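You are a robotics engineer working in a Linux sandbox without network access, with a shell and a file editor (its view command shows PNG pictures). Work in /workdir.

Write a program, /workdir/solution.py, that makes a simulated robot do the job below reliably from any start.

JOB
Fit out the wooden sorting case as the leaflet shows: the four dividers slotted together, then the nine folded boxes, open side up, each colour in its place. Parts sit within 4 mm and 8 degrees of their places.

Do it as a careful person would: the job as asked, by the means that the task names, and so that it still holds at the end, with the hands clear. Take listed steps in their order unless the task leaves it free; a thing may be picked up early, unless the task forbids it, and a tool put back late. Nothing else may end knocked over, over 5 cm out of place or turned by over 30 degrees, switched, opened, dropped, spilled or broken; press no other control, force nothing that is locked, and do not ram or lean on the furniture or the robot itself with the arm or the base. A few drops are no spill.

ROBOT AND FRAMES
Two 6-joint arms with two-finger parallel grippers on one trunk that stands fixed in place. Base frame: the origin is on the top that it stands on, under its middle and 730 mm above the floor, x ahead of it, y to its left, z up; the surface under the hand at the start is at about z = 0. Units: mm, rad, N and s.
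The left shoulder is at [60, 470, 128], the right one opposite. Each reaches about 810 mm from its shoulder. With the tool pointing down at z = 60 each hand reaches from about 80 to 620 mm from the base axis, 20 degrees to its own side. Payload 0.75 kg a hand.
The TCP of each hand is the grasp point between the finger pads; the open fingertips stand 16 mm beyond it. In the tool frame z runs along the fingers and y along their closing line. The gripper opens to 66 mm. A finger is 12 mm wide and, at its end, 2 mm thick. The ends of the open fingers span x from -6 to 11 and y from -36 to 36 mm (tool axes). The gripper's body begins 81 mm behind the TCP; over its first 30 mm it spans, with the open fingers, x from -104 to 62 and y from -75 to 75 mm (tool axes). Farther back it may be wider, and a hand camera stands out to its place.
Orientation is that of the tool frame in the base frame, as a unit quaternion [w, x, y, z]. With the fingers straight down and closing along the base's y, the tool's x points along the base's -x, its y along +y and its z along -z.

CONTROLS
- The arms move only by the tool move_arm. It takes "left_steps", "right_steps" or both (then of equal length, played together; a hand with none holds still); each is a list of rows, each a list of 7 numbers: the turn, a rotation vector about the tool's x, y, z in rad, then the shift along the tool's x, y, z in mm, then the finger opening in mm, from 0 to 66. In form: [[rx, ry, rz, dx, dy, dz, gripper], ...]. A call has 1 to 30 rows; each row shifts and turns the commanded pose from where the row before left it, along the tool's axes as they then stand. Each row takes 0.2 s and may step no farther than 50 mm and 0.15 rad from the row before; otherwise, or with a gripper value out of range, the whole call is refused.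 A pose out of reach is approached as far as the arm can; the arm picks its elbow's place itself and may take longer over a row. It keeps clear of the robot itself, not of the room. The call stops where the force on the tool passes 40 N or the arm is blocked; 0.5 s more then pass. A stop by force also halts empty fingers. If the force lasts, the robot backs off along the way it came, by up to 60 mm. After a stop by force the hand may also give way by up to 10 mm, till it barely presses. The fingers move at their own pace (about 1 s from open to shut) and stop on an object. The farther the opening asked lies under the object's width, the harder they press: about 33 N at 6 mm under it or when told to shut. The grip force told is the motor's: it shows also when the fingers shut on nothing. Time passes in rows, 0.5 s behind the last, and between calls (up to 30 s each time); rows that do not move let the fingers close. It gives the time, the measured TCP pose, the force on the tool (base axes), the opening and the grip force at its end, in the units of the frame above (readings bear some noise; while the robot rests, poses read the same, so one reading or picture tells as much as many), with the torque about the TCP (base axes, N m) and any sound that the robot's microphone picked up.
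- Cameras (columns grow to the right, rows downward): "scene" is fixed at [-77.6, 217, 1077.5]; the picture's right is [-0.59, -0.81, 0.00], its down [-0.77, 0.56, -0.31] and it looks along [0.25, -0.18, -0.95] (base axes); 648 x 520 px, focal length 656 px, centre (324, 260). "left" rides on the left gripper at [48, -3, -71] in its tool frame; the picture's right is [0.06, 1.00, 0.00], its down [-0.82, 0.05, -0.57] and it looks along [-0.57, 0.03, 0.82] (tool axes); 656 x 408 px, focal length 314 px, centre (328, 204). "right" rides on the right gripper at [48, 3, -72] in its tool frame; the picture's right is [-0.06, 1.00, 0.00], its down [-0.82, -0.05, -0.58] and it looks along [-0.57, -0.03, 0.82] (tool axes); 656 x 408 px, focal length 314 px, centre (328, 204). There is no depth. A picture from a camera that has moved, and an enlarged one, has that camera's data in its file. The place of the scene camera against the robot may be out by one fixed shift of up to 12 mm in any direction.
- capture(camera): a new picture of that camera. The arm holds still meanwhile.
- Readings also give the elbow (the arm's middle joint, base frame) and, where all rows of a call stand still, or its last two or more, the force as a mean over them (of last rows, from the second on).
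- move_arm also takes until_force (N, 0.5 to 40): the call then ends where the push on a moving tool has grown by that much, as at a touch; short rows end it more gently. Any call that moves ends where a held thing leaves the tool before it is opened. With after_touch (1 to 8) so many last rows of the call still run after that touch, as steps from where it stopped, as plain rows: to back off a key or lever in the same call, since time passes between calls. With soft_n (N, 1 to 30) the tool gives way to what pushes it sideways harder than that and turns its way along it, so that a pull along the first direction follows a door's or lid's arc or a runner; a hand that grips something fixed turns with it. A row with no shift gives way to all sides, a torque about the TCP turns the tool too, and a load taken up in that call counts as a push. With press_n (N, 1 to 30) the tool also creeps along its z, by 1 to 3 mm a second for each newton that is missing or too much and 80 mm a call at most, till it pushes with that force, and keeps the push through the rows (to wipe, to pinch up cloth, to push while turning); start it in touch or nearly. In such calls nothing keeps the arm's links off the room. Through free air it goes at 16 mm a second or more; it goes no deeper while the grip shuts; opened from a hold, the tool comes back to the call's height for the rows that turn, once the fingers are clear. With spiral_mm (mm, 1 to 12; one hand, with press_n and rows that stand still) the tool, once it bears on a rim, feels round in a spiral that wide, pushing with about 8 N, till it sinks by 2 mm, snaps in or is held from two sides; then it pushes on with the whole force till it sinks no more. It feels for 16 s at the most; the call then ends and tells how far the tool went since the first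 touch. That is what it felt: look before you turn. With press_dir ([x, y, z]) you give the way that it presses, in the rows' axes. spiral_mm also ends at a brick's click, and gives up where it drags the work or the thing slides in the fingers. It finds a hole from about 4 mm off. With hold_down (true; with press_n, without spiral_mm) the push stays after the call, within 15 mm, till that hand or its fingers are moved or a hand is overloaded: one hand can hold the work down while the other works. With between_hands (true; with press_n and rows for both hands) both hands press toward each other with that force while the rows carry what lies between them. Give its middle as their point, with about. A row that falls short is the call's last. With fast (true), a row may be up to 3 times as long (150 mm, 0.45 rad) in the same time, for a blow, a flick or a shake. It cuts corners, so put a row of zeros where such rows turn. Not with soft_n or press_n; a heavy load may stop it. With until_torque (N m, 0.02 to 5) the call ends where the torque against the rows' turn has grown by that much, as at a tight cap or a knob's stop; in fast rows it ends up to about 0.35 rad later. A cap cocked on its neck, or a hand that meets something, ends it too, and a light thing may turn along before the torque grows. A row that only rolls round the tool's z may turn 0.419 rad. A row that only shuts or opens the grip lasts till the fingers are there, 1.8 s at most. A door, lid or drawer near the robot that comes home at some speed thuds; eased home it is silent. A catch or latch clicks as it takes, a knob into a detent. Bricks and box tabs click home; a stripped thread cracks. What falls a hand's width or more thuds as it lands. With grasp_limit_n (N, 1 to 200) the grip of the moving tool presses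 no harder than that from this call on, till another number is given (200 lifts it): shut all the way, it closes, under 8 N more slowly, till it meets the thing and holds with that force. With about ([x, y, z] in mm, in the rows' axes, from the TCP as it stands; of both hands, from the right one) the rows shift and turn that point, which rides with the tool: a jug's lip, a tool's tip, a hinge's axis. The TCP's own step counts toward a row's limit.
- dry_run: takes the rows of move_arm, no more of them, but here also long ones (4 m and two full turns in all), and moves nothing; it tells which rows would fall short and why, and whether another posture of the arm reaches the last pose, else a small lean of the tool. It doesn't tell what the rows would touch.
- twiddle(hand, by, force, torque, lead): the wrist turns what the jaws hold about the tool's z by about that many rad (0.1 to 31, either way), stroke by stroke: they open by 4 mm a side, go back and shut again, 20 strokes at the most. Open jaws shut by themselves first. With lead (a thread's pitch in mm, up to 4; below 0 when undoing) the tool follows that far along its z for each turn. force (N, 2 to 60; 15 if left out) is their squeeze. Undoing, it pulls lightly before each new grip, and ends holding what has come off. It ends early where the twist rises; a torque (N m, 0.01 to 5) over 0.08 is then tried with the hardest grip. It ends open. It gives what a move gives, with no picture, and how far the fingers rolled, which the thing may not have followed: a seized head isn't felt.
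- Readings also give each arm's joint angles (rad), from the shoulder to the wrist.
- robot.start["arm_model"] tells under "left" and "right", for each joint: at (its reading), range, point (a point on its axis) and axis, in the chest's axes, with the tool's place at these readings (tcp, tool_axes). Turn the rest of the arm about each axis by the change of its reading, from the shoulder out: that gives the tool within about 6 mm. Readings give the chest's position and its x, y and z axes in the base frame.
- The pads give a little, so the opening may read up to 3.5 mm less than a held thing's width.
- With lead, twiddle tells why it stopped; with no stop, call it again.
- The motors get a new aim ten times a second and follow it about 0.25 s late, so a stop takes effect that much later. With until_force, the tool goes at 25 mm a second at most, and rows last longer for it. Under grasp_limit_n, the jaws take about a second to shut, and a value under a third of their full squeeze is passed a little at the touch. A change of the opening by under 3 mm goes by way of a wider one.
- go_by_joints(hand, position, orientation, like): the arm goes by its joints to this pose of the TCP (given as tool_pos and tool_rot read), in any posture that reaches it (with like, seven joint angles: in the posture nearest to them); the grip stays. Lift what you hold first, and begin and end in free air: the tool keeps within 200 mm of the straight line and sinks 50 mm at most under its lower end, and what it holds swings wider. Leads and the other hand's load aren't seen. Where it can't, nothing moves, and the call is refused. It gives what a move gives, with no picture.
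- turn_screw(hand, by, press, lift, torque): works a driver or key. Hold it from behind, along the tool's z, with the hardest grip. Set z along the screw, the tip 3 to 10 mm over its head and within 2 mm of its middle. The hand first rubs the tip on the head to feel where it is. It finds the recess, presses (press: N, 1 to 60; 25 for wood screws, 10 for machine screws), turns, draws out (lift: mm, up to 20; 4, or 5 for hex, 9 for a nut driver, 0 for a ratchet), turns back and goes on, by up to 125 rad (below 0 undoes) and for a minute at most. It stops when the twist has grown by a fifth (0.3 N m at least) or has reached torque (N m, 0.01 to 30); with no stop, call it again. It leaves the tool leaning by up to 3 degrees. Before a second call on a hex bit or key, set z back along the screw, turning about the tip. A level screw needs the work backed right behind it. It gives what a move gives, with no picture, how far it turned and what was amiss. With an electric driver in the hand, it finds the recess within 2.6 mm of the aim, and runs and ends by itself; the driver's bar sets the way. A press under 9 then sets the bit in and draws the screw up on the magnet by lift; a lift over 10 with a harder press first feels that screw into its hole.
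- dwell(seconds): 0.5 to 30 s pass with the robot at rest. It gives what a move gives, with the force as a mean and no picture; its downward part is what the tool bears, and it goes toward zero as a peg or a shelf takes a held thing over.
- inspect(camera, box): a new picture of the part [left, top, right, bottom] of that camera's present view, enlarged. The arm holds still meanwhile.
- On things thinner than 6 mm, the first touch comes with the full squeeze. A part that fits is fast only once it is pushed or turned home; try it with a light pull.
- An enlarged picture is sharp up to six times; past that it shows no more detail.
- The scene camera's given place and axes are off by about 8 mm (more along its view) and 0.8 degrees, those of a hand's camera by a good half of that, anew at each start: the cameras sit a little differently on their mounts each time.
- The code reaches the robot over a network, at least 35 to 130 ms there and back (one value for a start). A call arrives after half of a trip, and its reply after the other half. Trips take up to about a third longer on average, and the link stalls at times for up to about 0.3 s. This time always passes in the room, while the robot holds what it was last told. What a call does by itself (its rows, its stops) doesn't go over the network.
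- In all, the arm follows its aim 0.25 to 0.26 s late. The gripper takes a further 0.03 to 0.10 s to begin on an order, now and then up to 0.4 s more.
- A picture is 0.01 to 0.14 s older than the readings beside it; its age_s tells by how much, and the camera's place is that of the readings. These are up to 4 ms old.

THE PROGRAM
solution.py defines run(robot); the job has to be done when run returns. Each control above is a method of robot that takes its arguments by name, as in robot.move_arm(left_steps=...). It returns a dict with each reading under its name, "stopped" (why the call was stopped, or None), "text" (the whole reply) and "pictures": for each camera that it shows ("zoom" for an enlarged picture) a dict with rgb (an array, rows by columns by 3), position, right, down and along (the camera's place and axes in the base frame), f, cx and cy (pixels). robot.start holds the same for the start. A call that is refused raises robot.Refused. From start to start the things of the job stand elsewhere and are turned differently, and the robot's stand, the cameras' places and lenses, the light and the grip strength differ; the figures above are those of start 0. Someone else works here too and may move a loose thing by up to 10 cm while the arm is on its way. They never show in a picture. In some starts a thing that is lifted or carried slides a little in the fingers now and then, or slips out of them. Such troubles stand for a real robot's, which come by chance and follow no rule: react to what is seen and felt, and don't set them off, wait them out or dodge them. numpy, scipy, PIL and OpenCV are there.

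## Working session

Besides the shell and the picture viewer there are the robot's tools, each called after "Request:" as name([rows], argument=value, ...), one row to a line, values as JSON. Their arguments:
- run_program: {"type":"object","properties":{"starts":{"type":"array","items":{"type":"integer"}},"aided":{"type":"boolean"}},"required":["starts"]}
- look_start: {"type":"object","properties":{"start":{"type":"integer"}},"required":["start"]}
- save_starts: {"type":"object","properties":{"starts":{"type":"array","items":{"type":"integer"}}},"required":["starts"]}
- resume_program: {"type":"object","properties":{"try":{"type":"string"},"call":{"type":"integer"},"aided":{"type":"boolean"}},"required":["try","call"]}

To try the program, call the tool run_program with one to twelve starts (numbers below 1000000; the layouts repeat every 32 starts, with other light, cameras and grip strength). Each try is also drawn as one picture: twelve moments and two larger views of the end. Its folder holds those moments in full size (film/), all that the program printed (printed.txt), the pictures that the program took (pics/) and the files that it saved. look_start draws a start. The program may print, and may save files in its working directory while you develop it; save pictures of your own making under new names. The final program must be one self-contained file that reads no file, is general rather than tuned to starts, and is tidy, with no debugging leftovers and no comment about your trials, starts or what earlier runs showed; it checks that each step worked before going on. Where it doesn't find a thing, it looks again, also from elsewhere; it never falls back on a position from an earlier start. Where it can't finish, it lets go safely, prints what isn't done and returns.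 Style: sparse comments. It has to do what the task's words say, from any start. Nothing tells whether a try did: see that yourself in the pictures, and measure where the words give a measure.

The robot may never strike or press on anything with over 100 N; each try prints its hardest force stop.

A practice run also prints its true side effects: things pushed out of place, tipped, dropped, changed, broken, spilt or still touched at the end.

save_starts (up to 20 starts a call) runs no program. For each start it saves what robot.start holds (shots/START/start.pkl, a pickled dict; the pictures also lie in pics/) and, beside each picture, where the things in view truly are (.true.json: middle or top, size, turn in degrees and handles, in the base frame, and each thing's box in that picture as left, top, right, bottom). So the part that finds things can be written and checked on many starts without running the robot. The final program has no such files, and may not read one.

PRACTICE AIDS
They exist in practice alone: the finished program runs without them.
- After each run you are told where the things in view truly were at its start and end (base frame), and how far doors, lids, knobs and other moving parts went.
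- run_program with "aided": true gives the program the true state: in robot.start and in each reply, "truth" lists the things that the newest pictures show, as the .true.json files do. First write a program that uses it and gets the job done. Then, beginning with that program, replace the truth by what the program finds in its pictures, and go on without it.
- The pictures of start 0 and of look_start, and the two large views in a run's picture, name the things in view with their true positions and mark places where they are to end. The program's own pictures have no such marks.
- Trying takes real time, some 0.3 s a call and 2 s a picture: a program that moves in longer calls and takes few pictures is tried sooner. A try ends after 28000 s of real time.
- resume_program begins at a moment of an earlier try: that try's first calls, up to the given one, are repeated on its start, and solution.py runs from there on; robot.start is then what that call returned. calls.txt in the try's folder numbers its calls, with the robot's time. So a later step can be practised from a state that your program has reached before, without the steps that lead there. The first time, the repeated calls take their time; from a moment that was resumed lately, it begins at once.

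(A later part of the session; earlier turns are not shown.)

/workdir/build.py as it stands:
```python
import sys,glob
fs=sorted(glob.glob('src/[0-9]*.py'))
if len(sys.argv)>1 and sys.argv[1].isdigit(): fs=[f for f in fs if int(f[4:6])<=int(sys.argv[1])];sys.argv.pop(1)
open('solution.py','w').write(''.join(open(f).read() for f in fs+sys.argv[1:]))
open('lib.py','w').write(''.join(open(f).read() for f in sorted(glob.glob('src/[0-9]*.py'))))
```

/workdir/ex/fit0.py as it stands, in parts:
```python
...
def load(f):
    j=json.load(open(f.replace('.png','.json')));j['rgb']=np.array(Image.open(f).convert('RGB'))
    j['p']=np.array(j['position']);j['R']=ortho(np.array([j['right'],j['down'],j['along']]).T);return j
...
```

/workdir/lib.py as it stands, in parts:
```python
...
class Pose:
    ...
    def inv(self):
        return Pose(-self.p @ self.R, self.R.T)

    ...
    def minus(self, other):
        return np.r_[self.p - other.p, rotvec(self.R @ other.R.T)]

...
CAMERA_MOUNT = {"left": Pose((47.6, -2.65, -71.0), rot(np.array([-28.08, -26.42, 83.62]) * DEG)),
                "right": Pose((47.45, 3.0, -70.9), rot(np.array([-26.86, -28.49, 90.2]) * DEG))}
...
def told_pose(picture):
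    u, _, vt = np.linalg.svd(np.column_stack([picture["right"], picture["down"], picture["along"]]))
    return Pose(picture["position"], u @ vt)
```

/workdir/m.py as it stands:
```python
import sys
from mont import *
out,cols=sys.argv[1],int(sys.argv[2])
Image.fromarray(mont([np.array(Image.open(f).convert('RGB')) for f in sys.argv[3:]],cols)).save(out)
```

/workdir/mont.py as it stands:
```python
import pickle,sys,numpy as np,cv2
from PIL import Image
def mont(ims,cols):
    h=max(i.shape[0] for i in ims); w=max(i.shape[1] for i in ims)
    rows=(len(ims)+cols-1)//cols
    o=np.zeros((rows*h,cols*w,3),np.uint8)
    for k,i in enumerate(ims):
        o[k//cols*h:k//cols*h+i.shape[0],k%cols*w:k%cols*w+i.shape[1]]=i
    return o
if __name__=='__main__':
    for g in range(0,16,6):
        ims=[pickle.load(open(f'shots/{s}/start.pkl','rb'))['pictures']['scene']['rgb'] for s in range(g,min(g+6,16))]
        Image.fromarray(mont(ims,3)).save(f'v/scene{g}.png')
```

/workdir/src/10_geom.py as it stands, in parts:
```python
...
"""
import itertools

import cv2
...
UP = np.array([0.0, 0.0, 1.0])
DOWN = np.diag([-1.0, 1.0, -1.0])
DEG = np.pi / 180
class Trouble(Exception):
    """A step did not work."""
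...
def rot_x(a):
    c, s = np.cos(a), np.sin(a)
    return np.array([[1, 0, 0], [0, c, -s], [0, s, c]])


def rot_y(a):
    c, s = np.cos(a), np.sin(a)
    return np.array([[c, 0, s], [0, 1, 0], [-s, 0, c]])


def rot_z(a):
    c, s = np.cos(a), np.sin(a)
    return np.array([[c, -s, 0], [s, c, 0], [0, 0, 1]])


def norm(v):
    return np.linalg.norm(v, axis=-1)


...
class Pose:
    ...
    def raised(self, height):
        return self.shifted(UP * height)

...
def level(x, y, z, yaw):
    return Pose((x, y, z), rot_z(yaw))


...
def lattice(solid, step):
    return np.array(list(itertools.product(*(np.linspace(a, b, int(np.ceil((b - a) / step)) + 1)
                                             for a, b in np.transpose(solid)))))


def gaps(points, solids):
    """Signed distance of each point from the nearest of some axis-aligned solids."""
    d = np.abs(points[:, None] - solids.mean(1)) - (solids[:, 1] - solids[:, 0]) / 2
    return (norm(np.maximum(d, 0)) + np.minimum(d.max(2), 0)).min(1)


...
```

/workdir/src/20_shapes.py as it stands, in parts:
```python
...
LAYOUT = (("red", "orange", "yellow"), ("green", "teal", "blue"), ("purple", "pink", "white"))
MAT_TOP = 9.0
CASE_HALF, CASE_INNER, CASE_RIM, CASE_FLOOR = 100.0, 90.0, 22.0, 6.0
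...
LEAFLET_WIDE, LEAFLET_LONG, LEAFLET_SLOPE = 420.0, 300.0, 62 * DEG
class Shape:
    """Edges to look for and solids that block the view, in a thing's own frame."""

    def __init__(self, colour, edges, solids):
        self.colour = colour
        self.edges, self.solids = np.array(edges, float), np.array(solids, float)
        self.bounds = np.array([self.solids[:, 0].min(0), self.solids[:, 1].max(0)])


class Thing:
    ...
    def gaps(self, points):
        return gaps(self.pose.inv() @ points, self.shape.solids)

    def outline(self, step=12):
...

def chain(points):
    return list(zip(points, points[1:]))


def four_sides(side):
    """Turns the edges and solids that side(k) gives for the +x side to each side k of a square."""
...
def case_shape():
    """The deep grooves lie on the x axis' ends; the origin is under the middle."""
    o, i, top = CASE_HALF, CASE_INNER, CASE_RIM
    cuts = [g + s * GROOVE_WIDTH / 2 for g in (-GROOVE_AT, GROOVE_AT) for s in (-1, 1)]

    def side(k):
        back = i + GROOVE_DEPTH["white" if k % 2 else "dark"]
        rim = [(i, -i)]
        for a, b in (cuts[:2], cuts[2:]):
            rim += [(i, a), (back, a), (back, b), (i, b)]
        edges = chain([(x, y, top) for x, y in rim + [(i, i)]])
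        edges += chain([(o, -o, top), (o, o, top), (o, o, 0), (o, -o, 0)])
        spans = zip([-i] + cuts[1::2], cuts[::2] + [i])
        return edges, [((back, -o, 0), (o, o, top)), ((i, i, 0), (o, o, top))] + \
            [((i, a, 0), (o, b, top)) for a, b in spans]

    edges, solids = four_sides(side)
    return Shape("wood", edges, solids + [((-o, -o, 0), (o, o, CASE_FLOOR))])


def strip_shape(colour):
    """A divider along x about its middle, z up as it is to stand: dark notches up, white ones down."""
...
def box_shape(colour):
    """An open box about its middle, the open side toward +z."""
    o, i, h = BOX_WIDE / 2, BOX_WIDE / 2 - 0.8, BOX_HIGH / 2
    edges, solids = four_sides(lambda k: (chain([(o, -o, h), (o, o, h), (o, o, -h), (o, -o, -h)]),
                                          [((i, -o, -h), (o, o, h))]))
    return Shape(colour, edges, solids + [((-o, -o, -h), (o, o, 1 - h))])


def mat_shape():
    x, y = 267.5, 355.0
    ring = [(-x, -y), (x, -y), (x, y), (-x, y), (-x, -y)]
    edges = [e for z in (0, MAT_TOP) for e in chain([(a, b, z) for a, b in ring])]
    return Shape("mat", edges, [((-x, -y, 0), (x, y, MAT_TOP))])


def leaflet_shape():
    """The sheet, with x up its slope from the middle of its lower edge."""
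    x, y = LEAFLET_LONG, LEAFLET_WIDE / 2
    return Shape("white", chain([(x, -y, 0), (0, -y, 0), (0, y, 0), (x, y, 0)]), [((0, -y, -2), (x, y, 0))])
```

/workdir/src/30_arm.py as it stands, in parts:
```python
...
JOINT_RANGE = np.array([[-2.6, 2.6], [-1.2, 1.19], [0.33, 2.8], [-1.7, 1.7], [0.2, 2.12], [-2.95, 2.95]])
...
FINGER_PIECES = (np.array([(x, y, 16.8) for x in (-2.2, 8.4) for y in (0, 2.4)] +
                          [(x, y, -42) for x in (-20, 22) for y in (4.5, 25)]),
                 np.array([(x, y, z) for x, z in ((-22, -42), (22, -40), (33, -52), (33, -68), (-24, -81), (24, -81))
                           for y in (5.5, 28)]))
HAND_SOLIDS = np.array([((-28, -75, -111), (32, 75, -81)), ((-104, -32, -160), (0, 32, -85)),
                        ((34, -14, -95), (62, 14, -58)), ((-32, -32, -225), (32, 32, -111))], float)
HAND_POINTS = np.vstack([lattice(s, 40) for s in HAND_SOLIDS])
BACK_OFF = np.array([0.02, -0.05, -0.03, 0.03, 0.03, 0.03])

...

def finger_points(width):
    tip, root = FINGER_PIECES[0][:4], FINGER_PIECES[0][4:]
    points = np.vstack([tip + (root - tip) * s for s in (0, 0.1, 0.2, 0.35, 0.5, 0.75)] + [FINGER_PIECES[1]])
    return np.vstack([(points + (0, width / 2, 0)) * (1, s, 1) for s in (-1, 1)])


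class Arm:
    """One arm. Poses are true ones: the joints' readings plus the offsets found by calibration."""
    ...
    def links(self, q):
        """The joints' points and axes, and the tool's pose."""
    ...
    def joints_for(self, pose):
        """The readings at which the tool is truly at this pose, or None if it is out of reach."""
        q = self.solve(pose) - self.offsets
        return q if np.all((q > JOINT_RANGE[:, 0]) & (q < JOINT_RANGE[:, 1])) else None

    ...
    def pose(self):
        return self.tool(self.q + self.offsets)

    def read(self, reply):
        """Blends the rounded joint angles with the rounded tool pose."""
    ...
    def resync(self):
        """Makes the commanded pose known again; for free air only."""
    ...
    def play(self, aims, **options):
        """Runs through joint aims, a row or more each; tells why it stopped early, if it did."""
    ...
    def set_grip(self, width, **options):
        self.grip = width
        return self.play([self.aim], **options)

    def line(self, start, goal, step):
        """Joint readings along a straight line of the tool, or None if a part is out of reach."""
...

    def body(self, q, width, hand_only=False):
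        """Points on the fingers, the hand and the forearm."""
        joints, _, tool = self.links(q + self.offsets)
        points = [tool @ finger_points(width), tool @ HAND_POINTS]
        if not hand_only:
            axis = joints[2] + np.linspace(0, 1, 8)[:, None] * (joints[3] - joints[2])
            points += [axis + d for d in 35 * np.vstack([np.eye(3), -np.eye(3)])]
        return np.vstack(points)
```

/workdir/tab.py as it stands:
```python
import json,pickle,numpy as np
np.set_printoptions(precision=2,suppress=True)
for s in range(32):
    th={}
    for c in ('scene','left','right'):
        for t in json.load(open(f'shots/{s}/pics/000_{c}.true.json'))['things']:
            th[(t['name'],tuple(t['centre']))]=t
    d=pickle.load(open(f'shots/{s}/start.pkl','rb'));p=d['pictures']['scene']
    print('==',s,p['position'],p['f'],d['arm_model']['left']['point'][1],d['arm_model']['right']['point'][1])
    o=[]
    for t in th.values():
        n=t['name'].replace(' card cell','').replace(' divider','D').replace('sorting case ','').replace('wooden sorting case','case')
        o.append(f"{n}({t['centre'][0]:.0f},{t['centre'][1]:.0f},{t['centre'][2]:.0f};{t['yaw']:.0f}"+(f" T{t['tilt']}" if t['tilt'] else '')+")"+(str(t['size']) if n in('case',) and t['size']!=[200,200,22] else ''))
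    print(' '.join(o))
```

View /workdir/start0/pics/000_scene.png

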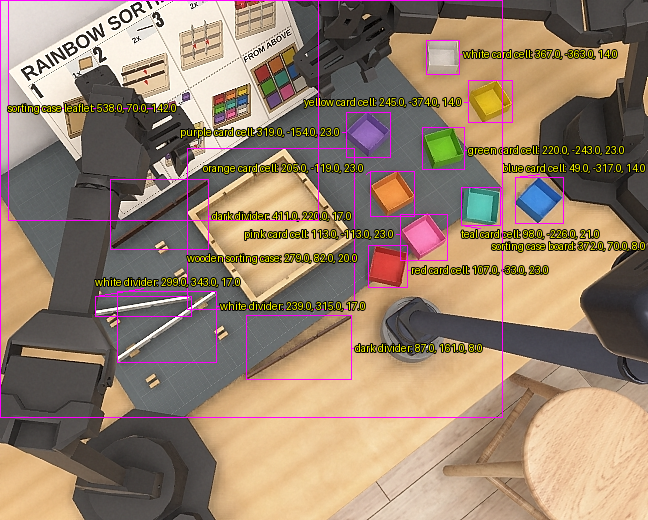

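```bash
cd /workdir && python tab.py | cut -c1-520; ls runs runs/006_start0 runs/007_start0/pics | head -80
```

```text
== 0 [ -77.6  217.  1077.5] 656.3 [60.0, 470.0, 0.0] [60.0, -470.0, 0.0]
case(279,82,20;-90) darkD(87,161,8;-96) darkD(411,220,17;92) whiteD(239,315,17;-90) whiteD(299,343,17;63) red(107,-33,23;-49) orange(205,-119,23;-95) yellow(245,-374,14;-10) green(220,-243,23;-109) teal(98,-226,21;136 T13) blue(49,-317,14;-82) purple(319,-154,23;-80) pink(113,-113,23;-93) white(367,-363,14;142) leaflet(538,70,142;-90) board(372,70,8;-90)
== 1 [-646.6 1432.3 1532.8] 714.3 [60.0, 470.0, 0.0] [60.0, -470.0, 0.0]
case(274,41,20;-89) darkD(129,180,17;-99) darkD(290,274,17;-89) whiteD(313,252,17;-91) whiteD(198,315,17;82) red(318,-226,23;-131) orange(458,-312,23;-98) yellow(111,-100,23;-180) green(378,-401,14;-31) teal(241,-340,20;-175 T14) blue(121,-9,23;-161) purple(331,-150,23;0) pink(200,-151,23;135) white(84,-263,19;96 T11) board(367,31,8;-89) leaflet(533,34,142;-89)
== 2 [-196.    48.4 1440.1] 714.3 [60.0, 470.0, 0.0] [60.0, -470.0, 0.0]
case(317,106,20;-87) darkD(109,330,15;32 T5) darkD(347,393,17;99) whiteD(248,390,17;-82) whiteD(385,342,17;-87) red(465,-327,14;-55) orange(499,-150,23;180) yellow(302,-169,23;-122) green(390,-140,23;128) teal(143,-236,20;38 T10) blue(318,-57,23;-85) purple(406,-52,23;-84) pink(280,-343,14;-10) white(167,-141,23;159) board(410,98,8;-87) leaflet(576,106,142;-87)
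== 3 [-179.5 -243.7 1434.7] 714.3 [60.0, 470.0, 0.0] [60.0, -470.0, 0.0]
case(238,-27,20;-5) darkD(279,312,17;-110) darkD(389,206,17;-86) whiteD(441,246,17;78) whiteD(143,271,9;-70 T100) red(436,-446,14;64) orange(146,-301,21;152 T13) yellow(148,-216,21;66 T13) green(399,-316,23;96) teal(315,-470,14;-19) blue(323,-180,23;-88) purple(246,-187,23;173) pink(400,-31,23;167) white(322,-299,23;-74) board(422,-30,8;-90) leaflet(588,-30,142;-90)
== 4 [  50.3  138.6 1080.6] 562.4 [60.0, 470.0, 0.0] [60.0, -470.0, 0.0]
case(308,96,20;-90) darkD(170,242,17;79) darkD(391,427,17;140) whiteD(231,353,17;-83) whiteD(441,109,17;-88) red(113,-110,19;26 T9) orange(379,-162,23;-64) yellow(374,-239,23;-1) green(227,-242,23;174) teal(475,-182,23;85) blue(153,45,23;13) purple(425,-77,23;104) pink(306,-382,14;-100) white(119,-257,20;102 T11) board(401,85,8;-90) leaflet(567,85,142;-90)
== 5 [  -0.8  182.  1178.8] 582.8 [60.0, 470.0, 0.0] [60.0, -470.0, 0.0]
case(270,-12,20;-4) darkD(192,272,17;-146) darkD(352,240,17;71) whiteD(289,215,17;-90) whiteD(461,299,17;-105) red(310,-358,23;-109) orange(413,-272,23;-59) yellow(209,-284,23;-6) green(504,-449,14;16) teal(130,-232,19;161 T9) blue(437,31,23;-139) purple(397,-188,23;-166) pink(323,-452,14;-10) white(496,-298,23;114) board(422,-30,8;-90)
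== 6 [  -6.4  -52.9 1047.4] 567.2 [60.0, 470.0, 0.0] [60.0, -470.0, 0.0]
case(277,57,20;-90) darkD(84,260,15;150 T5) darkD(299,290,17;-90) whiteD(239,290,17;-90) whiteD(429,338,17;15) red(230,-234,23;-9) orange(372,-398,14;-116) yellow(167,-159,23;87) green(323,-218,23;52) teal(247,-425,14;116) blue(91,-133,21;81 T15) purple(336,-105,23;-165) pink(93,-249,22;-68 T14) white(349,-306,23;138) board(369,44,8;-90) leaflet(535,43,142;-90)
== 7 [-58.2 602.  932.8] 549.5 [60.0, 470.0, 0.0] [60.0, -470.0, 0.0]
case(353,-13,20;-88) darkD(347,201,17;179) darkD(113,213,9;127 T95) whiteD(147,34,17;-98) whiteD(408,317,17;67) red(311,-243,23;-86) orange(482,-429,14;-47) yellow(168,-112,23;-175) green(197,-256,23;128) teal(371,-465,14;81) blue(310,-159,23;-87) purple(398,-158,23;-86) pink(281,-444,14;-67) white(426,-239,23;75)
== 8 [ -71.5  191.5 1057.4] 629.0 [60.0, 470.0, 0.0] [60.0, -470.0, 0.0]
case(328,2,20;-91) darkD(132,200,15;1 T4) darkD(304,224,17;177) whiteD(469,284,17;-155) whiteD(174,318,17;100) red(214,-227,23;-144) orange(402,-329,23;-95) yellow(305,-468,14;149) green(392,-250,23;177) teal(75,-303,14;75) blue(493,-302,23;-76) purple(415,-150,23;85) pink(156,18,23;-75) white(305,-252,23;-166) board(420,-12,8;-91) leaflet(586,-15,142;-91)
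== 9 [  25.9  102.7 1122. ] 663.1 [60.0, 470.0, 0.0] [60.0, -470.0, 0.0]
case(341,-5,20;173) darkD(204,288,17;-135) darkD(410,385,17;-93) whiteD(289,315,17;-90) whiteD(447,359,17;96) red(502,-246,23;-78) orange(360,-253,23;73) yellow(177,58,23;-107) green(411,-164,23;-87) teal(266,-165,23;-114) blue(146,-209,21;73 T13) purple(494,-377,14;68) pink(379,-366,14;-33) white(148,-356,14;-29) board(422,70,8;-90) leaflet(588,70,142;-90)
== 10 [-232.7   40.7 1366.5] 714.3 [60.0, 470.0, 0.0] [60.0, -470.0, 0.0]
case(367,76,20;0) darkD(197,270,17;-67) darkD(324,302,17;-83) whiteD(291,313,17;-90) whiteD(451,380,17;133) red(251,-93,23;148) orange(478,-184,23;-91) yellow(406,-103,23;-167) green(182,44,23;23) teal(149,-117,21;-170 T15) blue(139,-197,20;111 T11) purple(305,-263,23;-51) pink(393,-266,23;-62) white(156,-340,14;41) board(424,68,8;-90) leaflet(590,68,142;-90)
== 11 [-196.6  233.3 1401.2] 714.3 [60.0, 470.0, 0.0] [60.0, -470.0, 0.0]
case(249,32,20;-13) darkD(147,303,17;-107) darkD(15,245,8;-91) whiteD(239,265,17;-90) whiteD(417,335,17;99) red(308,-428,14;-48) orange(388,-296,23;69) yellow(292,-210,23;-161) green(407,-417,14;-133) teal(209,-223,23;18) blue(272,-130,23;-88) purple(375,-189,23;24) pink(80,-293,19;-102 T10) white(190,-312,23;-83) board(372,20,8;-90) leaflet(538,20,142;-90)
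== 12 [-109.   297.3 1396. ] 714.3 [60.0, 470.0, 0.0] [60.0, -470.0, 0.0]
case(329,82,20;-90) darkD(163,211,17;-171) darkD(349,315,17;-90) whiteD(289,315,17;-90) whiteD(178,372,17;-103) red(164,-148,23;12) orange(409,-162,23;93) yellow(250,-141,23;75) green(226,-297,20;28 T12) teal(376,-69,23;-88) blue(148,-32,21;80 T16) purple(494,-350,14;124) pink(137,-269,20;38 T10) white(314,-267,23;-137) board(422,70,8;-90) leaflet(588,70,142;-90)
== 13 [ -88.7  -41.6 1404.2] 714.3 [60.0, 470.0, 0.0] [60.0, -470.0, 0.0]
case(331,85,20;-90) darkD(412,376,17;90) darkD(328,364,17;87) whiteD(291,318,17;-90) whiteD(192,283,17;-99) red(169,-348,14;116) orange(398,-174,23;-13) yellow(129,-152,19;28 T9) green(167,-238,23;-98) teal(248,-145,23;-51) blue(164,97,23;-14) purple(311,-375,14;-7) pink(498,-270,23;-47) white(323,-245,23;-88) board(423,73,8;-90) leaflet(589,72,142;-90)
== 14 [-130.8  328.1 1429.9] 714.3 [60.0, 470.0, 0.0] [60.0, -470.0, 0.0]
case(313,91,20;-92) darkD(221,327,17;-92) darkD(122,262,14;-60 T7) whiteD(316,381,17;92) whiteD(463,389,17;-72) red(372,-95,23;74) orange(158,-281,20;180 T15) yellow(213,-67,23;-90) green(463,-189,23;60) teal(106,-165,19;-124 T9) blue(195,-354,14;8) purple(393,-365,14;-169) pink(280,-69,23;178) white(378,-235,23;3) board(405,77,8;-92) leaflet(571,71,142;-92)
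== 15 [-173.7  119.  1415.7] 714.3 [60.0, 470.0, 0.0] [60.0, -470.0, 0.0]
case(321,99,20;-88) darkD(198,297,17;92) darkD(228,408,17;-79) whiteD(123,281,15;-119 T4) whiteD(442,353,17;-19) red(513,-229,23;-177) orange(365,-147,23;-165) yellow(280,-63,23;-155) green(240,-289,19;164 T11) teal(158,26,23;-71) blue(277,-143,23;180) purple(408,-61,23;-85) pink(191,-170,23;0) white(414,-254,23;-145) board(414,90,8;-88) leaflet(580,95,142;-88)
== 16 [-139.2  233.4 1416. ] 714.3 [60.0, 470.0, 0.0] [60.0, -470.0, 0.0]
case(319,90,20;-89) darkD(263,312,17;-109) darkD(364,411,17;-93) whiteD(109,275,2;-101 T90) whiteD(394,325,17;-89) red(124,-94,19;57 T9) orange(334,-343,14;124) yellow(304,-165,23;177) green(499,-265,23;-58) teal(409,-133,23;-124) blue(494,-185,23;-171) purple(276,-70,23;-174) pink(158,-187,23;170) white(209,-390,14;102) board(412,80,8;-89) leaflet(578,84,142;-89)
== 17 [-164.1  166.5 1053.7] 651.5 [60.0, 470.0, 0.0] [60.0, -470.0, 0.0]
case(313,102,20;-89) darkD(356,418,17;-94) darkD(331,335,17;-89) whiteD(158,141,17;-114) whiteD(391,336,17;-89) red(226,-137,23;27) orange(122,-234,19;-3 T11) yellow(172,-17,23;-95) green(398,-143,23;-86) teal(253,-294,19;137 T8) blue(308,-60,23;-87) purple(462,-275,20;168 T13) pink(345,-376,14;90) white(495,-188,23;172) board(406,91,8;-89) leaflet(572,93,142;-89)
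== 18 [ -11.7  124.6 1073.2] 456.1 [60.0, 470.0, 0.0] [60.0, -470.0, 0.0]
case(323,-14,20;-90) darkD(176,225,17;-22) darkD(343,219,17;-90) whiteD(213,313,17;-161) whiteD(443,275,17;-82) red(144,-185,22;128 T14) orange(504,-295,23;-13) yellow(157,31,23;85) green(237,-436,14;-1) teal(128,-262,19;-179 T12) blue(427,-344,23;-72) purple(437,-168,23;175) pink(393,-253,23;-18) white(324,-389,21;73 T14) board(415,-26,8;-90) leaflet(582,-26,142;-90)
== 19 [-173.1  -92.5 1024.6] 574.3 [60.0, 470.0, 0.0] [60.0, -470.0, 0.0]
case(260,46,20;-94) darkD(258,341,17;83) darkD(406,210,17;80) whiteD(218,327,17;90) whiteD(314,311,17;65) red(112,45,23;89) orange(364,-335,21;-88 T17) yellow(83,159,21;160 T13) green(347,-254,23;-104) teal(161,-255,23;-11) blue(178,-149,23;-73) purple(330,-121,23;-91) pink(83,-194,23;-171) white(231,-283,23;-92) leaflet(517,16,142;-94) board(351,28,8;-94)
== 20 [-308.3  847.4 1535.4] 714.3 [60.0, 470.0, 0.0] [60.0, -470.0, 0.0]
case(320,87,20;-90) darkD(219,319,17;-90) darkD(339,320,17;-90) whiteD(447,391,17;158) whiteD(88,210,8;-57) red(170,57,23;-80) orange(148,-64,23;24) yellow(239,-348,14;-111) green(413,-171,23;179) teal(280,-234,23;76) blue(132,-169,20;174 T13) purple(188,-247,23;-111) pink(279,-110,23;-147) white(374,-326,14;-16) board(412,75,8;-90) leaflet(578,75,142;-90)
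== 21 [ -47.1  171.9 1080.4] 546.0 [60.0, 470.0, 0.0] [60.0, -470.0, 0.0]
case(360,77,20;-179) darkD(168,88,17;108) darkD(349,315,17;-90) whiteD(207,346,17;-148) whiteD(388,394,17;-100) red(238,-214,23;-74) orange(400,-346,14;123) yellow(406,-162,23;21) green(491,-299,20;-59 T11) teal(184,-302,20;-109 T11) blue(156,-218,23;22) purple(292,-77,23;-15) pink(319,-320,14;89) white(119,-132,14;-73) board(422,70,8;-90) leaflet(588,70,142;-90)
== 22 [ -93.4   43.5 1118.4] 575.5 [60.0, 470.0, 0.0] [60.0, -470.0, 0.0]
case(318,-11,20;-90) darkD(163,276,17;-34) darkD(339,222,17;-90) whiteD(182,20,17;-98) whiteD(426,234,17;81) red(51,-164,14;-56) orange(199,-269,23;-173) yellow(155,-144,23;53) green(384,-452,14;-12) teal(100,-317,14;-2) blue(307,-233,23;43) purple(265,-486,14;160) pink(276,-339,23;80) white(471,-293,23;12)
== 23 [ -25.   385.3 1121.3] 558.2 [60.0, 470.0, 0.0] [60.0, -470.0, 0.0]
case(309,205,20;-92) darkD(197,507,17;-63) darkD(336,438,17;-92) whiteD(294,505,17;-102) whiteD(441,476,17;36) red(402,-45,23;-154) orange(268,-234,14;148) yellow(177,59,23;38) green(478,-136,23;58) teal(75,-175,14;-91) blue(240,-36,23;9) purple(385,41,23;-89) pink(416,-266,14;-25) white(143,-31,23;-15) board(401,191,8;-92) leaflet(567,186,142;-92)
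== 24 [-88.6   6.5 626.8] 305.8 [60.0, 470.0, 0.0] [60.0, -470.0, 0.0]
case(186,34,20;91) darkD(114,258,17;-106) darkD(278,260,17;-89) whiteD(243,335,17;86) whiteD(201,310,17;92) red(276,-243,23;9) orange(182,-334,23;119) yellow(352,-209,23;-14) green(346,-55,23;-73) teal(433,-258,23;-166) blue(430,-345,21;-114 T13) purple(246,-119,23;-7) pink(194,-213,23;-120) white(287,-317,23;-86) leaflet(520,18,142;-89) board(354,16,8;-89)
== 25 [  41.8  215.9 1120.2] 568.9 [60.0, 470.0, 0.0] [60.0, -470.0, 0.0]
case(241,186,20;174) darkD(202,520,17;101) darkD(324,477,17;77) whiteD(284,428,17;-89) whiteD(434,453,17;-88) red(136,-100,19;171 T11) orange(273,-252,14;-167) yellow(234,33,23;-87) green(480,-144,23;-145) teal(179,-250,14;-111) blue(331,-48,23;-111) purple(432,1,23;-131) pink(448,-228,14;-83) white(148,26,21;-84 T17) board(419,185,8;-89) leaflet(585,187,142;-89)
== 26 [ -38.5  152.  1070.9] 555.1 [60.0, 470.0, 0.0] [60.0, -470.0, 0.0]
case(327,52,20;-90) darkD(249,321,17;91) darkD(345,285,17;-90) whiteD(175,265,17;-105) whiteD(405,285,17;-90) red(396,-302,23;-132) orange(405,-409,14;-156) yellow(145,18,21;-81 T15) green(322,-210,23;47) teal(196,-274,23;-97) blue(358,-97,23;57) purple(215,-104,23;111) pink(226,-188,23;1) white(501,-284,23;84) board(420,40,8;-90) leaflet(586,42,142;-90)
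== 27 [-120.    24.8 1082.3] 695.7 [60.0, 470.0, 0.0] [60.0, -470.0, 0.0]
case(329,82,20;-90) darkD(169,303,17;33) darkD(349,315,17;-90) whiteD(237,208,17;-178) whiteD(468,330,17;-91) red(343,-170,23;-27) orange(428,-212,23;106) yellow(190,-75,23;-113) green(228,-354,14;-45) teal(143,-229,20;-169 T13) blue(442,-91,23;47) purple(172,41,23;172) pink(238,-239,23;-21) white(417,-348,14;102) board(422,70,8;-90) leaflet(588,70,142;-90)
== 28 [  23.3  148.2 1147.7] 581.6 [60.0, 470.0, 0.0] [60.0, -470.0, 0.0]
case(315,96,20;-92) darkD(224,333,17;-92) darkD(308,421,17;89) whiteD(284,331,17;-92) whiteD(404,326,17;-92) red(261,-78,23;139) orange(45,-251,14;-43) yellow(158,-66,23;2) green(206,-332,14;120) teal(174,-180,23;20) blue(460,-269,23;-43) purple(173,149,23;87) pink(169,13,23;177) white(305,-298,19;39 T8) board(407,81,8;-92) leaflet(573,74,142;-92)
== 29 [-153.1   25.3 1473.3] 714.3 [60.0, 470.0, 0.0] [60.0, -470.0, 0.0]
case(330,194,20;-96) darkD(206,482,17;-66) darkD(455,479,17;-91) whiteD(283,442,17;-92) whiteD(403,437,17;-92) red(434,-250,14;-57) orange(225,-257,14;-166) yellow(304,-15,23;41) green(120,-44,21;-169 T15) teal(107,-145,19;-170 T14) blue(165,292,23;158) purple(406,28,23;-63) pink(312,-105,23;-78) white(441,-144,23;173) board(405,192,8;-92) leaflet(571,185,142;-92)
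== 30 [ -30.9 -114.  1108.6] 714.3 [60.0, 470.0, 0.0] [60.0, -470.0, 0.0]
case(300,58,20;-89) darkD(246,377,17;-111) darkD(318,291,17;-89) whiteD(99,210,14;-122 T7) whiteD(378,292,17;-89) red(250,-175,23;157) orange(369,-391,14;99) yellow(132,-133,23;170) green(116,-278,20;-14 T12) teal(466,-256,23;-28) blue(127,77,23;151) purple(396,-163,23;-107) pink(224,-254,23;174) white(284,-334,19;146 T9) board(393,47,8;-89) leaflet(559,49,142;-89)
== 31 [-343.5 1248.2 1168.8] 714.3 [60.0, 470.0, 0.0] [60.0, -470.0, 0.0]
case(280,-18,20;-90) darkD(135,274,17;93) darkD(330,257,17;105) whiteD(415,169,17;93) whiteD(239,215,17;65) red(111,-183,23;-77) orange(399,-415,19;-49 T8) yellow(206,-184,23;1) green(442,-314,23;-177) teal(263,-444,14;-104) blue(113,50,23;153) purple(298,-227,23;-150) pink(190,-298,23;135) white(341,-316,23;-153) board(372,-30,8;-90) leaflet(538,-30,142;-90)
runs:
002_start1
004_start0
005_start0
006_start0
007_start0
008_start1
009_start2
009_start3

runs/006_start0:
calls.txt
film
film.png
log.pkl
pics
printed.txt
solution.py

runs/007_start0/pics:
000_left.json
000_left.png
000_right.json
000_right.png
000_scene.json
000_scene.png
004_left.json
004_left.png
005_zoom.json
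005_zoom.png
008_left.json
008_left.png
009_zoom.json
009_zoom.png
011_left.json
011_left.png
012_zoom.json
012_zoom.png
014_left.json
014_left.png
015_zoom.json
015_zoom.png
018_left.json
018_left.png
019_zoom.json
019_zoom.png
022_left.json
022_left.png
023_zoom.json
023_zoom.png
027_right.json
027_right.png
028_zoom.json
028_zoom.png
031_right.json
031_right.png
032_zoom.json
032_zoom.png
034_right.json
034_right.png
035_zoom.json
035_zoom.png
038_zoom.json
038_zoom.png
```

```bash
cd /workdir && python - <<'E'
from lib import *
import pickle
np.set_printoptions(precision=3,suppress=True)
for side in('left','right'):
    D=[];F=[]
    for s in range(32):
        d=pickle.load(open(f'shots/{s}/start.pkl','rb'));w,x,y,z=d[side+'_tool_rot']
        T=Pose(d[side+'_tool_pos'],Rotation.from_quat([x,y,z,w]).as_matrix());p=d['pictures'][side]
        D.append((T.inv()@told_pose(p)).minus(CAMERA_MOUNT[side])*[1,1,1,57.3,57.3,57.3]);F.append((p['f'],p['cx'],p['cy'],*p['rgb'].shape))
    print(np.mean(D,0),np.std(D,0),set(F))
print({k:v for k,v in p.items() if k!='rgb'})
print(np.ptp([pickle.load(open(f'shots/{s}/start.pkl','rb'))['chest position'] for s in range(32)],axis=0))
E
python m.py v/a.png 3 runs/007_start0/pics/{004_left,008_left,011_left,014_left,027_right,031_right,028_zoom,032_zoom,012_zoom}.png; df -h . | tail -1; cat runs/006_start0/calls.txt | head -5
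```

```text
[-0.119 -0.223 -0.035  0.011  0.003 -0.006] [0.164 0.211 0.198 0.061 0.054 0.066] {(313.9, 328.0, 204.0, 408, 656, 3)}
[-0.046 -0.13   0.017  0.036  0.001  0.062] [0.269 0.218 0.188 0.078 0.071 0.044] {(313.9, 328.0, 204.0, 408, 656, 3)}
{'position': array([ 255.4, -323.9,  390. ]), 'right': array([ 0.06 ,  0.998, -0.009]), 'down': array([ 0.822, -0.044,  0.568]), 'along': array([ 0.566, -0.042, -0.823]), 'f': 313.9, 'cx': 328.0, 'cy': 204.0, 'age_s': 0.049}
[0.4 0.4 0.3]
/dev/vda        252G  1.6G   80G   2% /
1 1.8 s move_arm
2 3.1 s move_arm
3 4.9 s move_arm
4 5.0 s capture
5 7.0 s move_arm
```

View /workdir/v/a.png

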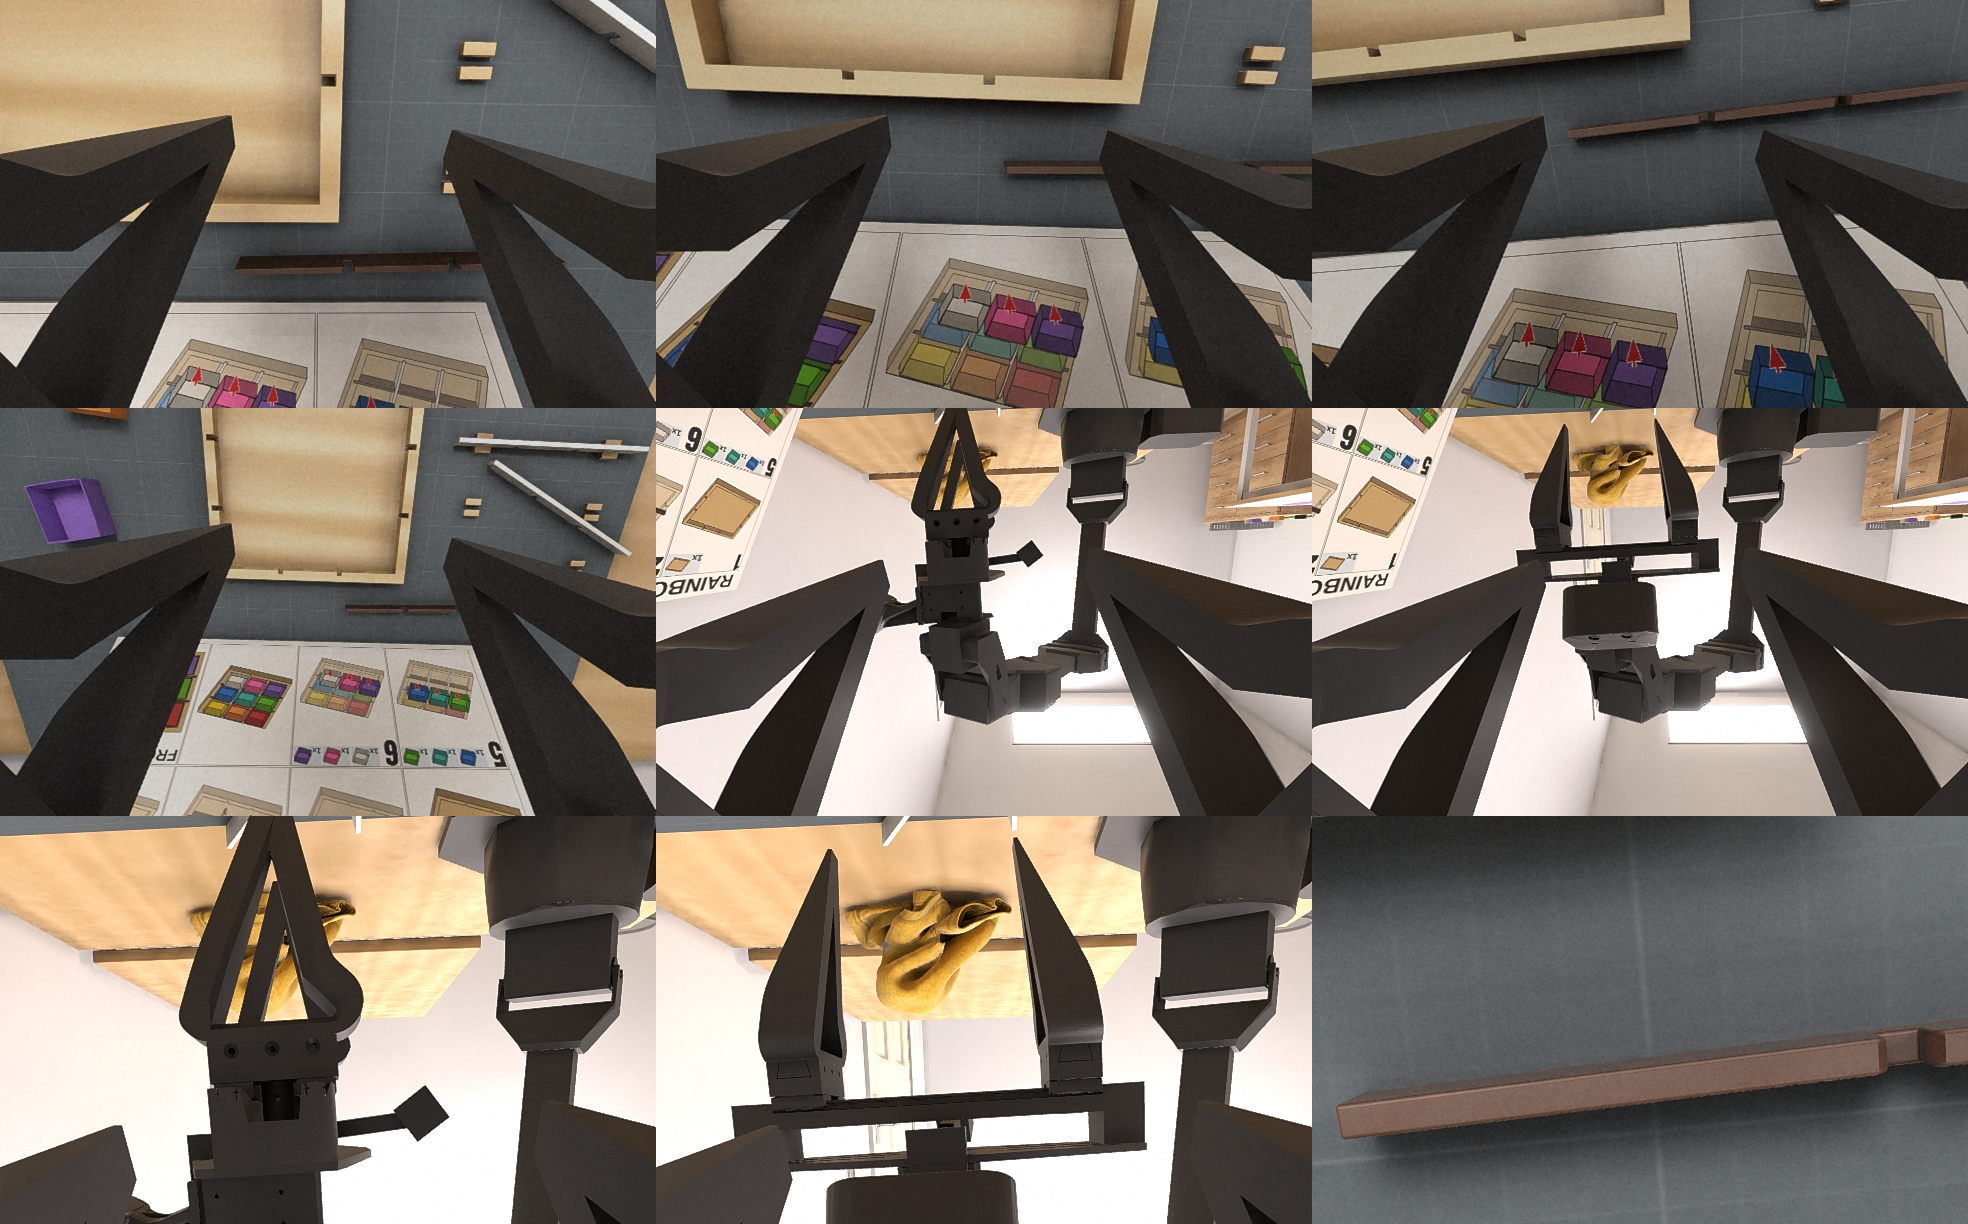

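```bash
cd /workdir && python - <<'E'
import re
s=open('src/20_shapes.py').read()
s=s.replace('''    def __init__(self, colour, edges, solids):
        self.colour = colour
        self.edges, self.solids = np.array(edges, float), np.array(solids, float)
        self.bounds = np.array([self.solids[:, 0].min(0), self.solids[:, 1].max(0)])
''','''    def __init__(self, colour, edges, solids, bulk=None):
        self.colour = colour
        self.edges, self.solids = np.array(edges, float), np.array(solids, float)
        self.bounds = np.array([self.solids[:, 0].min(0), self.solids[:, 1].max(0)])
        self.bulk = self.bounds[None] if bulk is None else np.array(bulk, float)
''')
s=s.replace('''        return gaps(self.pose.inv() @ points, self.shape.solids)
''','''        return gaps(self.pose.inv() @ points, self.shape.bulk)

    def corners(self):
        return self.pose @ corners(self.shape.bounds)
''')
s=s.replace('''def chain(points):''','''def block(solid, pose=Pose()):
    return Thing("block", Shape(None, [], [solid]), pose)


def chain(points):''')
s=s.replace('''    return Shape("wood", edges, solids + [((-o, -o, 0), (o, o, CASE_FLOOR))])''','''    floor = [((-o, -o, 0), (o, o, CASE_FLOOR))]
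    walls = four_sides(lambda k: ([], [((i, -o, 0), (o, o, top))]))[1]
    return Shape("wood", edges, solids + floor, walls + floor)''')
s=s.replace('''[((0, -y, -2), (x, y, 0))])''','''[((0, -y, -2), (x, y, 0))],
                 [((0, -y, -150), (x, y, 0))])''')
open('src/20_shapes.py','w').write(s)
s=open('src/30_arm.py').read()
s=s[:s.index('    def body(self')]+'''    def body(self, q, width):
        """Points on the fingers, the hand, the forearm and what is held."""
        joints, _, tool = self.links(q + self.offsets)
        forearm = joints[2] + np.linspace(0, 1, 8)[:, None, None] * (joints[3] - joints[2]) + FOREARM_RING
        points = [finger_points(round(width)), HAND_POINTS]
        if self.held:
            points.append(self.hold @ lattice(self.held.shape.bounds, 14))
        return np.vstack([tool @ np.vstack(points), forearm.reshape(-1, 3)])

    def limbs(self):
        """The arm as blocks, without its fingers."""
        q = self.q + self.offsets
        joints, _, tool = self.links(q)
        upper = rot_z(q[0]) @ rot_y(q[1])
        return [block(((-35, -55, -30), (95, 55, 335)), Pose(self.shoulder, upper)),
                block(((-42, -42, -40), (42, 42, 325)), Pose(joints[2], upper @ rot_y(q[2])))] + \\
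            [block(solid, tool) for solid in HAND_SOLIDS]

    def fingers(self):
        """The fingers as blocks that taper in steps."""
        half, blocks = self.width / 2, []
        for x, thick, z0, z1 in ((8, 7, 4, 17), (13, 13, -14, 4), (19, 19, -30, -14), (30, 28, -81, -30)):
            blocks += [block(((3 - x, min(s * half, s * (half + thick)), z0), (3 + x, max(s * half, s * (half + thick)), z1)),
                             self.pose) for s in (-1, 1)]
        return blocks
'''
s=s.replace('''BACK_OFF =''','''FOREARM_RING = 35 * np.vstack([np.eye(3), -np.eye(3)])
BACK_OFF =''')
s=s.replace('''def finger_points(width):
    tip, root = FINGER_PIECES[0][:4], FINGER_PIECES[0][4:]
''','''@functools.lru_cache(None)
def finger_points(width):
    tip, root = (np.vstack([ring, (ring[:2] + ring[2:]) / 2]) for ring in np.split(FINGER_PIECES[0], 2))
''')
open('src/30_arm.py','w').write(s)
s=open('src/10_geom.py').read()
s=s.replace('import itertools\n','import functools\nimport itertools\n')
s=s.replace('''    return np.array(list(itertools.product(*(np.linspace(a, b, int(np.ceil((b - a) / step)) + 1)
                                             for a, b in np.transpose(solid)))))''','''    axes = [np.linspace(a, b, int(np.ceil((b - a) / step)) + 1) for a, b in np.transpose(solid)]
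    return np.stack(np.meshgrid(*axes, indexing="ij"), -1).reshape(-1, 3)''')
open('src/10_geom.py','w').write(s)
E
cat > src/60_world.py <<'E'


# ---------------------------------------------------------------- the table and the ways across it

class World:
    """The arms and the things, as far as they are known."""

    def __init__(self, robot):
        self.robot = robot
        self.arms = [Arm(robot, side) for side in ("left", "right")]
        self.case, self.mat = Thing("case", case_shape()), Thing("mat", mat_shape())
        self.leaflet = Thing("leaflet", leaflet_shape())
        self.strips = [Thing(colour + " divider", strip_shape(colour)) for colour in ("dark", "dark", "white", "white")]
        self.boxes = [Thing(colour + " box", box_shape(colour)) for row in LAYOUT for colour in row]
        self.parts = self.strips + self.boxes
        self.fixtures = [block(((-24, -24, 0), (24, 24, 900))), block(((-52, -52, 0), (52, 52, 24)))]
        for arm in self.arms:
            self.fixtures += [block(((-95, -95, 0), (95, 95, 24)), Pose(arm.shoulder * (1, 1, 0))),
                              block(((-68, -68, 0), (68, 68, 160)), Pose(arm.shoulder * (1, 1, 0)))]

    def other(self, arm):
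        return self.arms[arm is self.arms[0]]

    def things(self, skip=()):
        return [t for t in [self.case, self.leaflet] + self.parts if t.pose and t not in skip]

    def obstacles(self, skip=()):
        behind = [block(((-900, 285, 0), (900, 500, 900)), self.mat.pose @ level(0, 0, 0, -np.pi / 2))] \
            if self.mat.pose else []
        return self.things(skip) + self.fixtures + behind

    def ground(self, points):
        """The height of the mat or the table under each point."""
        if not self.mat.pose:
            return np.full(points.shape[:-1], MAT_TOP)
        return MAT_TOP * np.all(np.abs(self.mat.pose.inv() @ points)[..., :2] < self.mat.shape.bounds[1, :2], axis=-1)

    def room(self, arm, path, width, obstacles):
        """The arm's clearance from these obstacles at each of the joint readings."""
        points = np.array([arm.body(q, width) for q in path])
        flat = points.reshape(-1, 3)
        room = np.full(len(flat), 150.0)
        low, high = flat.min(0) - 100, flat.max(0) + 100
        for thing in obstacles:
            ends = thing.corners()
            if np.all(ends.max(0) > low) and np.all(ends.min(0) < high):
                near = np.all((flat > ends.min(0) - 100) & (flat < ends.max(0) + 100), axis=1)
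                if near.any():
                    room[near] = np.minimum(room[near], thing.gaps(flat[near]))
        return room.reshape(len(path), -1).min(1)

    def clearance(self, arm, path, width=None):
        obstacles = self.obstacles([a.held for a in self.arms]) + [block(((-900, -900, -99), (900, 900, MAT_TOP)))]
        return self.room(arm, path, arm.width if width is None else width, obstacles)

    def apart(self, arm, path):
        """The arm's clearance from the other one."""
        other = self.other(arm)
        fingers = block(((-24, -other.width / 2 - 25, -81), (33, other.width / 2 + 25, 17)), other.pose)
        return self.room(arm, path, arm.width, other.limbs() + [fingers] + [other.held] * bool(other.held))


def densify(arm, path, step):
    dense = [path[0]]
    for a, b in zip(path, path[1:]):
        count = int(max(norm(arm.tool(b).p - arm.tool(a).p), 150 * np.abs(b - a).max()) / step) + 1
        dense += [a + (b - a) * (k + 1) / count for k in range(count)]
    return dense


def effort(a, b):
    return norm((np.asarray(a) - b) * (1.5, 1.5, 1.2, 0.7, 0.7, 0.45))


class Pilot:
    """Moves the arms through free air."""

    def __init__(self, world):
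        self.world = world
        self.chance = np.random.default_rng(0)

    def routes(self, arm, goal):
        start, end = arm.pose, arm.tool(goal + arm.offsets)
        yield arm.line(start, end, 40)
        yield [goal]
        for height in (25, 60, 120, 200):
            top = min(start.p[2], end.p[2]) + height
            a, b = (pose.raised(max(top - pose.p[2], 0)) for pose in (start, end))
            ends = [arm.joints_for(a), arm.joints_for(b)]
            if all(q is not None for q in ends):
                across = arm.line(a, b, 40)
                yield across and ends[:1] + across + [goal]
                yield ends + [goal]
        for spread in np.linspace(0.15, 0.7, 40):
            detour = self.chance.normal(size=6) * spread * (0.7, 0.7, 0.7, 0.5, 0.5, 1.0) - (0, spread / 2, 0, 0, 0, 0)
            shares = (0.5,) if spread < 0.3 else (0.1, 0.9)
            yield [np.clip(arm.q + (goal - arm.q) * s + detour, *JOINT_RANGE.T) for s in shares] + [goal]

    def is_clear(self, arm, dense, room, margin):
        """The margin may be short at the ends only, and has to grow away from them."""
        run = np.r_[0, np.cumsum(norm(np.diff([arm.tool(q).p for q in dense], axis=0)))]
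        return np.all(room >= np.minimum(margin, np.minimum(room[0] + 0.1 * run, room[-1] + 0.1 * (run[-1] - run)) - 2))

    def travel(self, arm, goal, margin=18, may_ask=True):
        """Takes the arm to these joint readings; the other arm makes way if it has to."""
        world = self.world
        if may_ask and world.apart(arm, [goal])[0] < 35:
            self.park(world.other(arm))
        blocked = 0
        for route in self.routes(arm, goal):
            if not route:
                continue
            dense = densify(arm, [arm.q] + route, 22)
            if not self.is_clear(arm, dense, world.clearance(arm, dense), margin):
                continue
            if self.is_clear(arm, dense, world.apart(arm, dense), 35):
                return self.follow(arm, route)
            blocked += 1
            if may_ask and blocked > 2:
                break
        if not (may_ask and blocked):
            raise Trouble(f"no clear way for the {arm.side} arm")
        self.park(world.other(arm))
        return self.travel(arm, goal, margin, False)

    def follow(self, arm, route):
        if not arm.aim_known:
            arm.resync()
        stopped = arm.play([q - arm.lag for q in route])
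        if stopped:
            raise Trouble(f"the {arm.side} arm was stopped on its way: {stopped}")

    def park(self, arm):
        self.travel(arm, arm.joints_for(Pose((240, np.sign(arm.shoulder[1]) * 480, 260), DOWN)), may_ask=False)

    def viewpoints(self, arm, target, distances, slopes):
        """Joint readings at which the target shows in the part of the picture that the fingers leave free."""
        found = []
        for distance, slope in itertools.product(distances, slopes):
            for bearing in np.arange(1 if slope == 90 else 12) * 30 * DEG:
                turn = rot_z(bearing) @ rot_y((90 - slope) * DEG)
                for spin in np.arange(12) * 30 * DEG:
                    camera = Pose(target + turn[:, 2] * distance, turn @ DOWN @ rot_z(spin) @ rot_x(-19 * DEG))
                    q = arm.joints_for(camera @ arm.mount.inv())
                    if q is not None and q[2] > 0.55:
                        found.append(q)
        return found
E
mkdir -p dbg && cat > dbg/log.py <<'E'


import pickle, time, traceback
np.set_printoptions(precision=2, suppress=True, linewidth=200)


class Logged:
    def __init__(self, robot):
        self._r = robot; self.Refused = robot.Refused; self.start = robot.start; self.log = [("start", {}, self.slim(robot.start))]
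        self.truth = {}; self.note(robot.start); self.time = 0

    def slim(self, r):
        d = {k: v for k, v in r.items() if k not in ("pictures", "text")}
        d["pictures"] = {k: {a: b for a, b in v.items() if a != "rgb"} for k, v in r.get("pictures", {}).items()}
        return d

    def note(self, r):
        t = r.get("truth")
        if t:
            self.last_truth = t["things"] if isinstance(t, dict) else t
        self.time = r.get("time", getattr(self, "time", 0))

    def __getattr__(self, name):
        def call(**kw):
            try:
                r = getattr(self._r, name)(**kw)
            except self.Refused as e:
                self.log.append((name, kw, str(e))); raise
            self.log.append((name, kw, self.slim(r))); self.note(r)
            return r
        return call

    def save(self):
        pickle.dump(self.log, open("log.pkl", "wb"))
E
cat > dbg/data1.py <<'E'


SURVEY = np.array([[-1.32, .19, 1.02, .6, 1.73, 1.98], [-.94, -.33, 1.61, .62, 1.75, 1.82], [.4, -.81, 1.9, -.48, 1.65, -2.36]])


def adopt(w, truth):
    for t in truth:
        n = t["name"]; c = np.array(t["centre"]); yaw = t["yaw"] * DEG
        if n == "wooden sorting case": w.case.pose = level(c[0], c[1], 9, yaw)
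        elif "leaflet" in n:
            p = level(c[0], c[1], 9, yaw + np.pi / 2); w.leaflet.pose = p @ Pose((-97, 0, 0), rot_y(-LEAFLET_SLOPE))
        elif "card cell" in n:
            [b for b in w.boxes if b.shape.colour == n.split()[0]][0].pose = level(*c, yaw)
        elif "divider" in n:
            ss = [s for s in w.strips if s.shape.colour == n.split()[0]]
            ss.sort(key=lambda s: norm(s.pose.p - c) if s.pose else 15)
            ss[0].pose = level(*c, yaw)


def run(robot):
    robot = Logged(robot)
    try:
        w = World(robot); p = Pilot(w); adopt(w, robot.last_truth); rng = np.random.default_rng(int(robot.start["left_tool_pos"][0]*10))
        def snap(arm):
            robot.capture(camera=arm.side); adopt(w, robot.last_truth)
        for arm in w.arms:
            p.park(w.other(arm))
            for q in SURVEY:
                p.travel(arm, q * ([1] * 6 if arm.side == "left" else [-1, 1, 1, -1, 1, -1])); snap(arm)
            c = [q for q in p.viewpoints(arm, w.case.pose.p, (200, 290), (90, 70, 50)) if abs(q[3]) < 1.1]
            rng.shuffle(c); c = [q for q in c if w.clearance(arm, [q])[0] > 50][:9]
            while c:
                q = c.pop(int(np.argmin([effort(q, arm.q) for q in c]))); p.travel(arm, q, 40); snap(arm)
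            near = [t for t in w.parts if t.pose and 180 < norm((t.pose.p - arm.shoulder)[:2]) < 540]
            rng.shuffle(near); near.sort(key=lambda t: -(t.name in ("dark divider", "white box")))
            for t in near[:4]:
                c = [q for q in p.viewpoints(arm, t.pose.p, (230,), (90, 72)) if w.clearance(arm, [q])[0] > 40]
                if c:
                    p.travel(arm, min(c, key=lambda q: effort(q, arm.q)), 30); snap(arm)
                c = [arm.joints_for(Pose(t.pose.p + UP * 85, rot_z(t.pose.yaw + k * np.pi) @ DOWN)) for k in (0, 1)]
                c = [q for q in c if q is not None and w.clearance(arm, [q])[0] > 25]
                if c:
                    p.travel(arm, min(c, key=lambda q: effort(q, arm.q)), 25); snap(arm)
            p.park(arm)
            p.travel(arm, min([q for q in p.viewpoints(arm, w.case.pose.p, (260,), (90, 70)) if w.clearance(arm, [q])[0] > 50], key=lambda q: effort(q, arm.q)), 40)
            for g in (66, 40, 16):
                arm.set_grip(g); snap(arm)
            arm.set_grip(66)
        print("done", robot.time)
    except Exception:
        print(traceback.format_exc()[-600:])
    robot.save()
E
python build.py dbg/log.py dbg/data1.py && python -c "import solution" && python -c "
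import pickle;l=pickle.load(open('runs/006_start0/log.pkl','rb'));print([type(x['r'].get('truth')) for x in l[:5]])"
```

```text
[<class 'NoneType'>, <class 'NoneType'>, <class 'NoneType'>, <class 'NoneType'>, <class 'NoneType'>]
```

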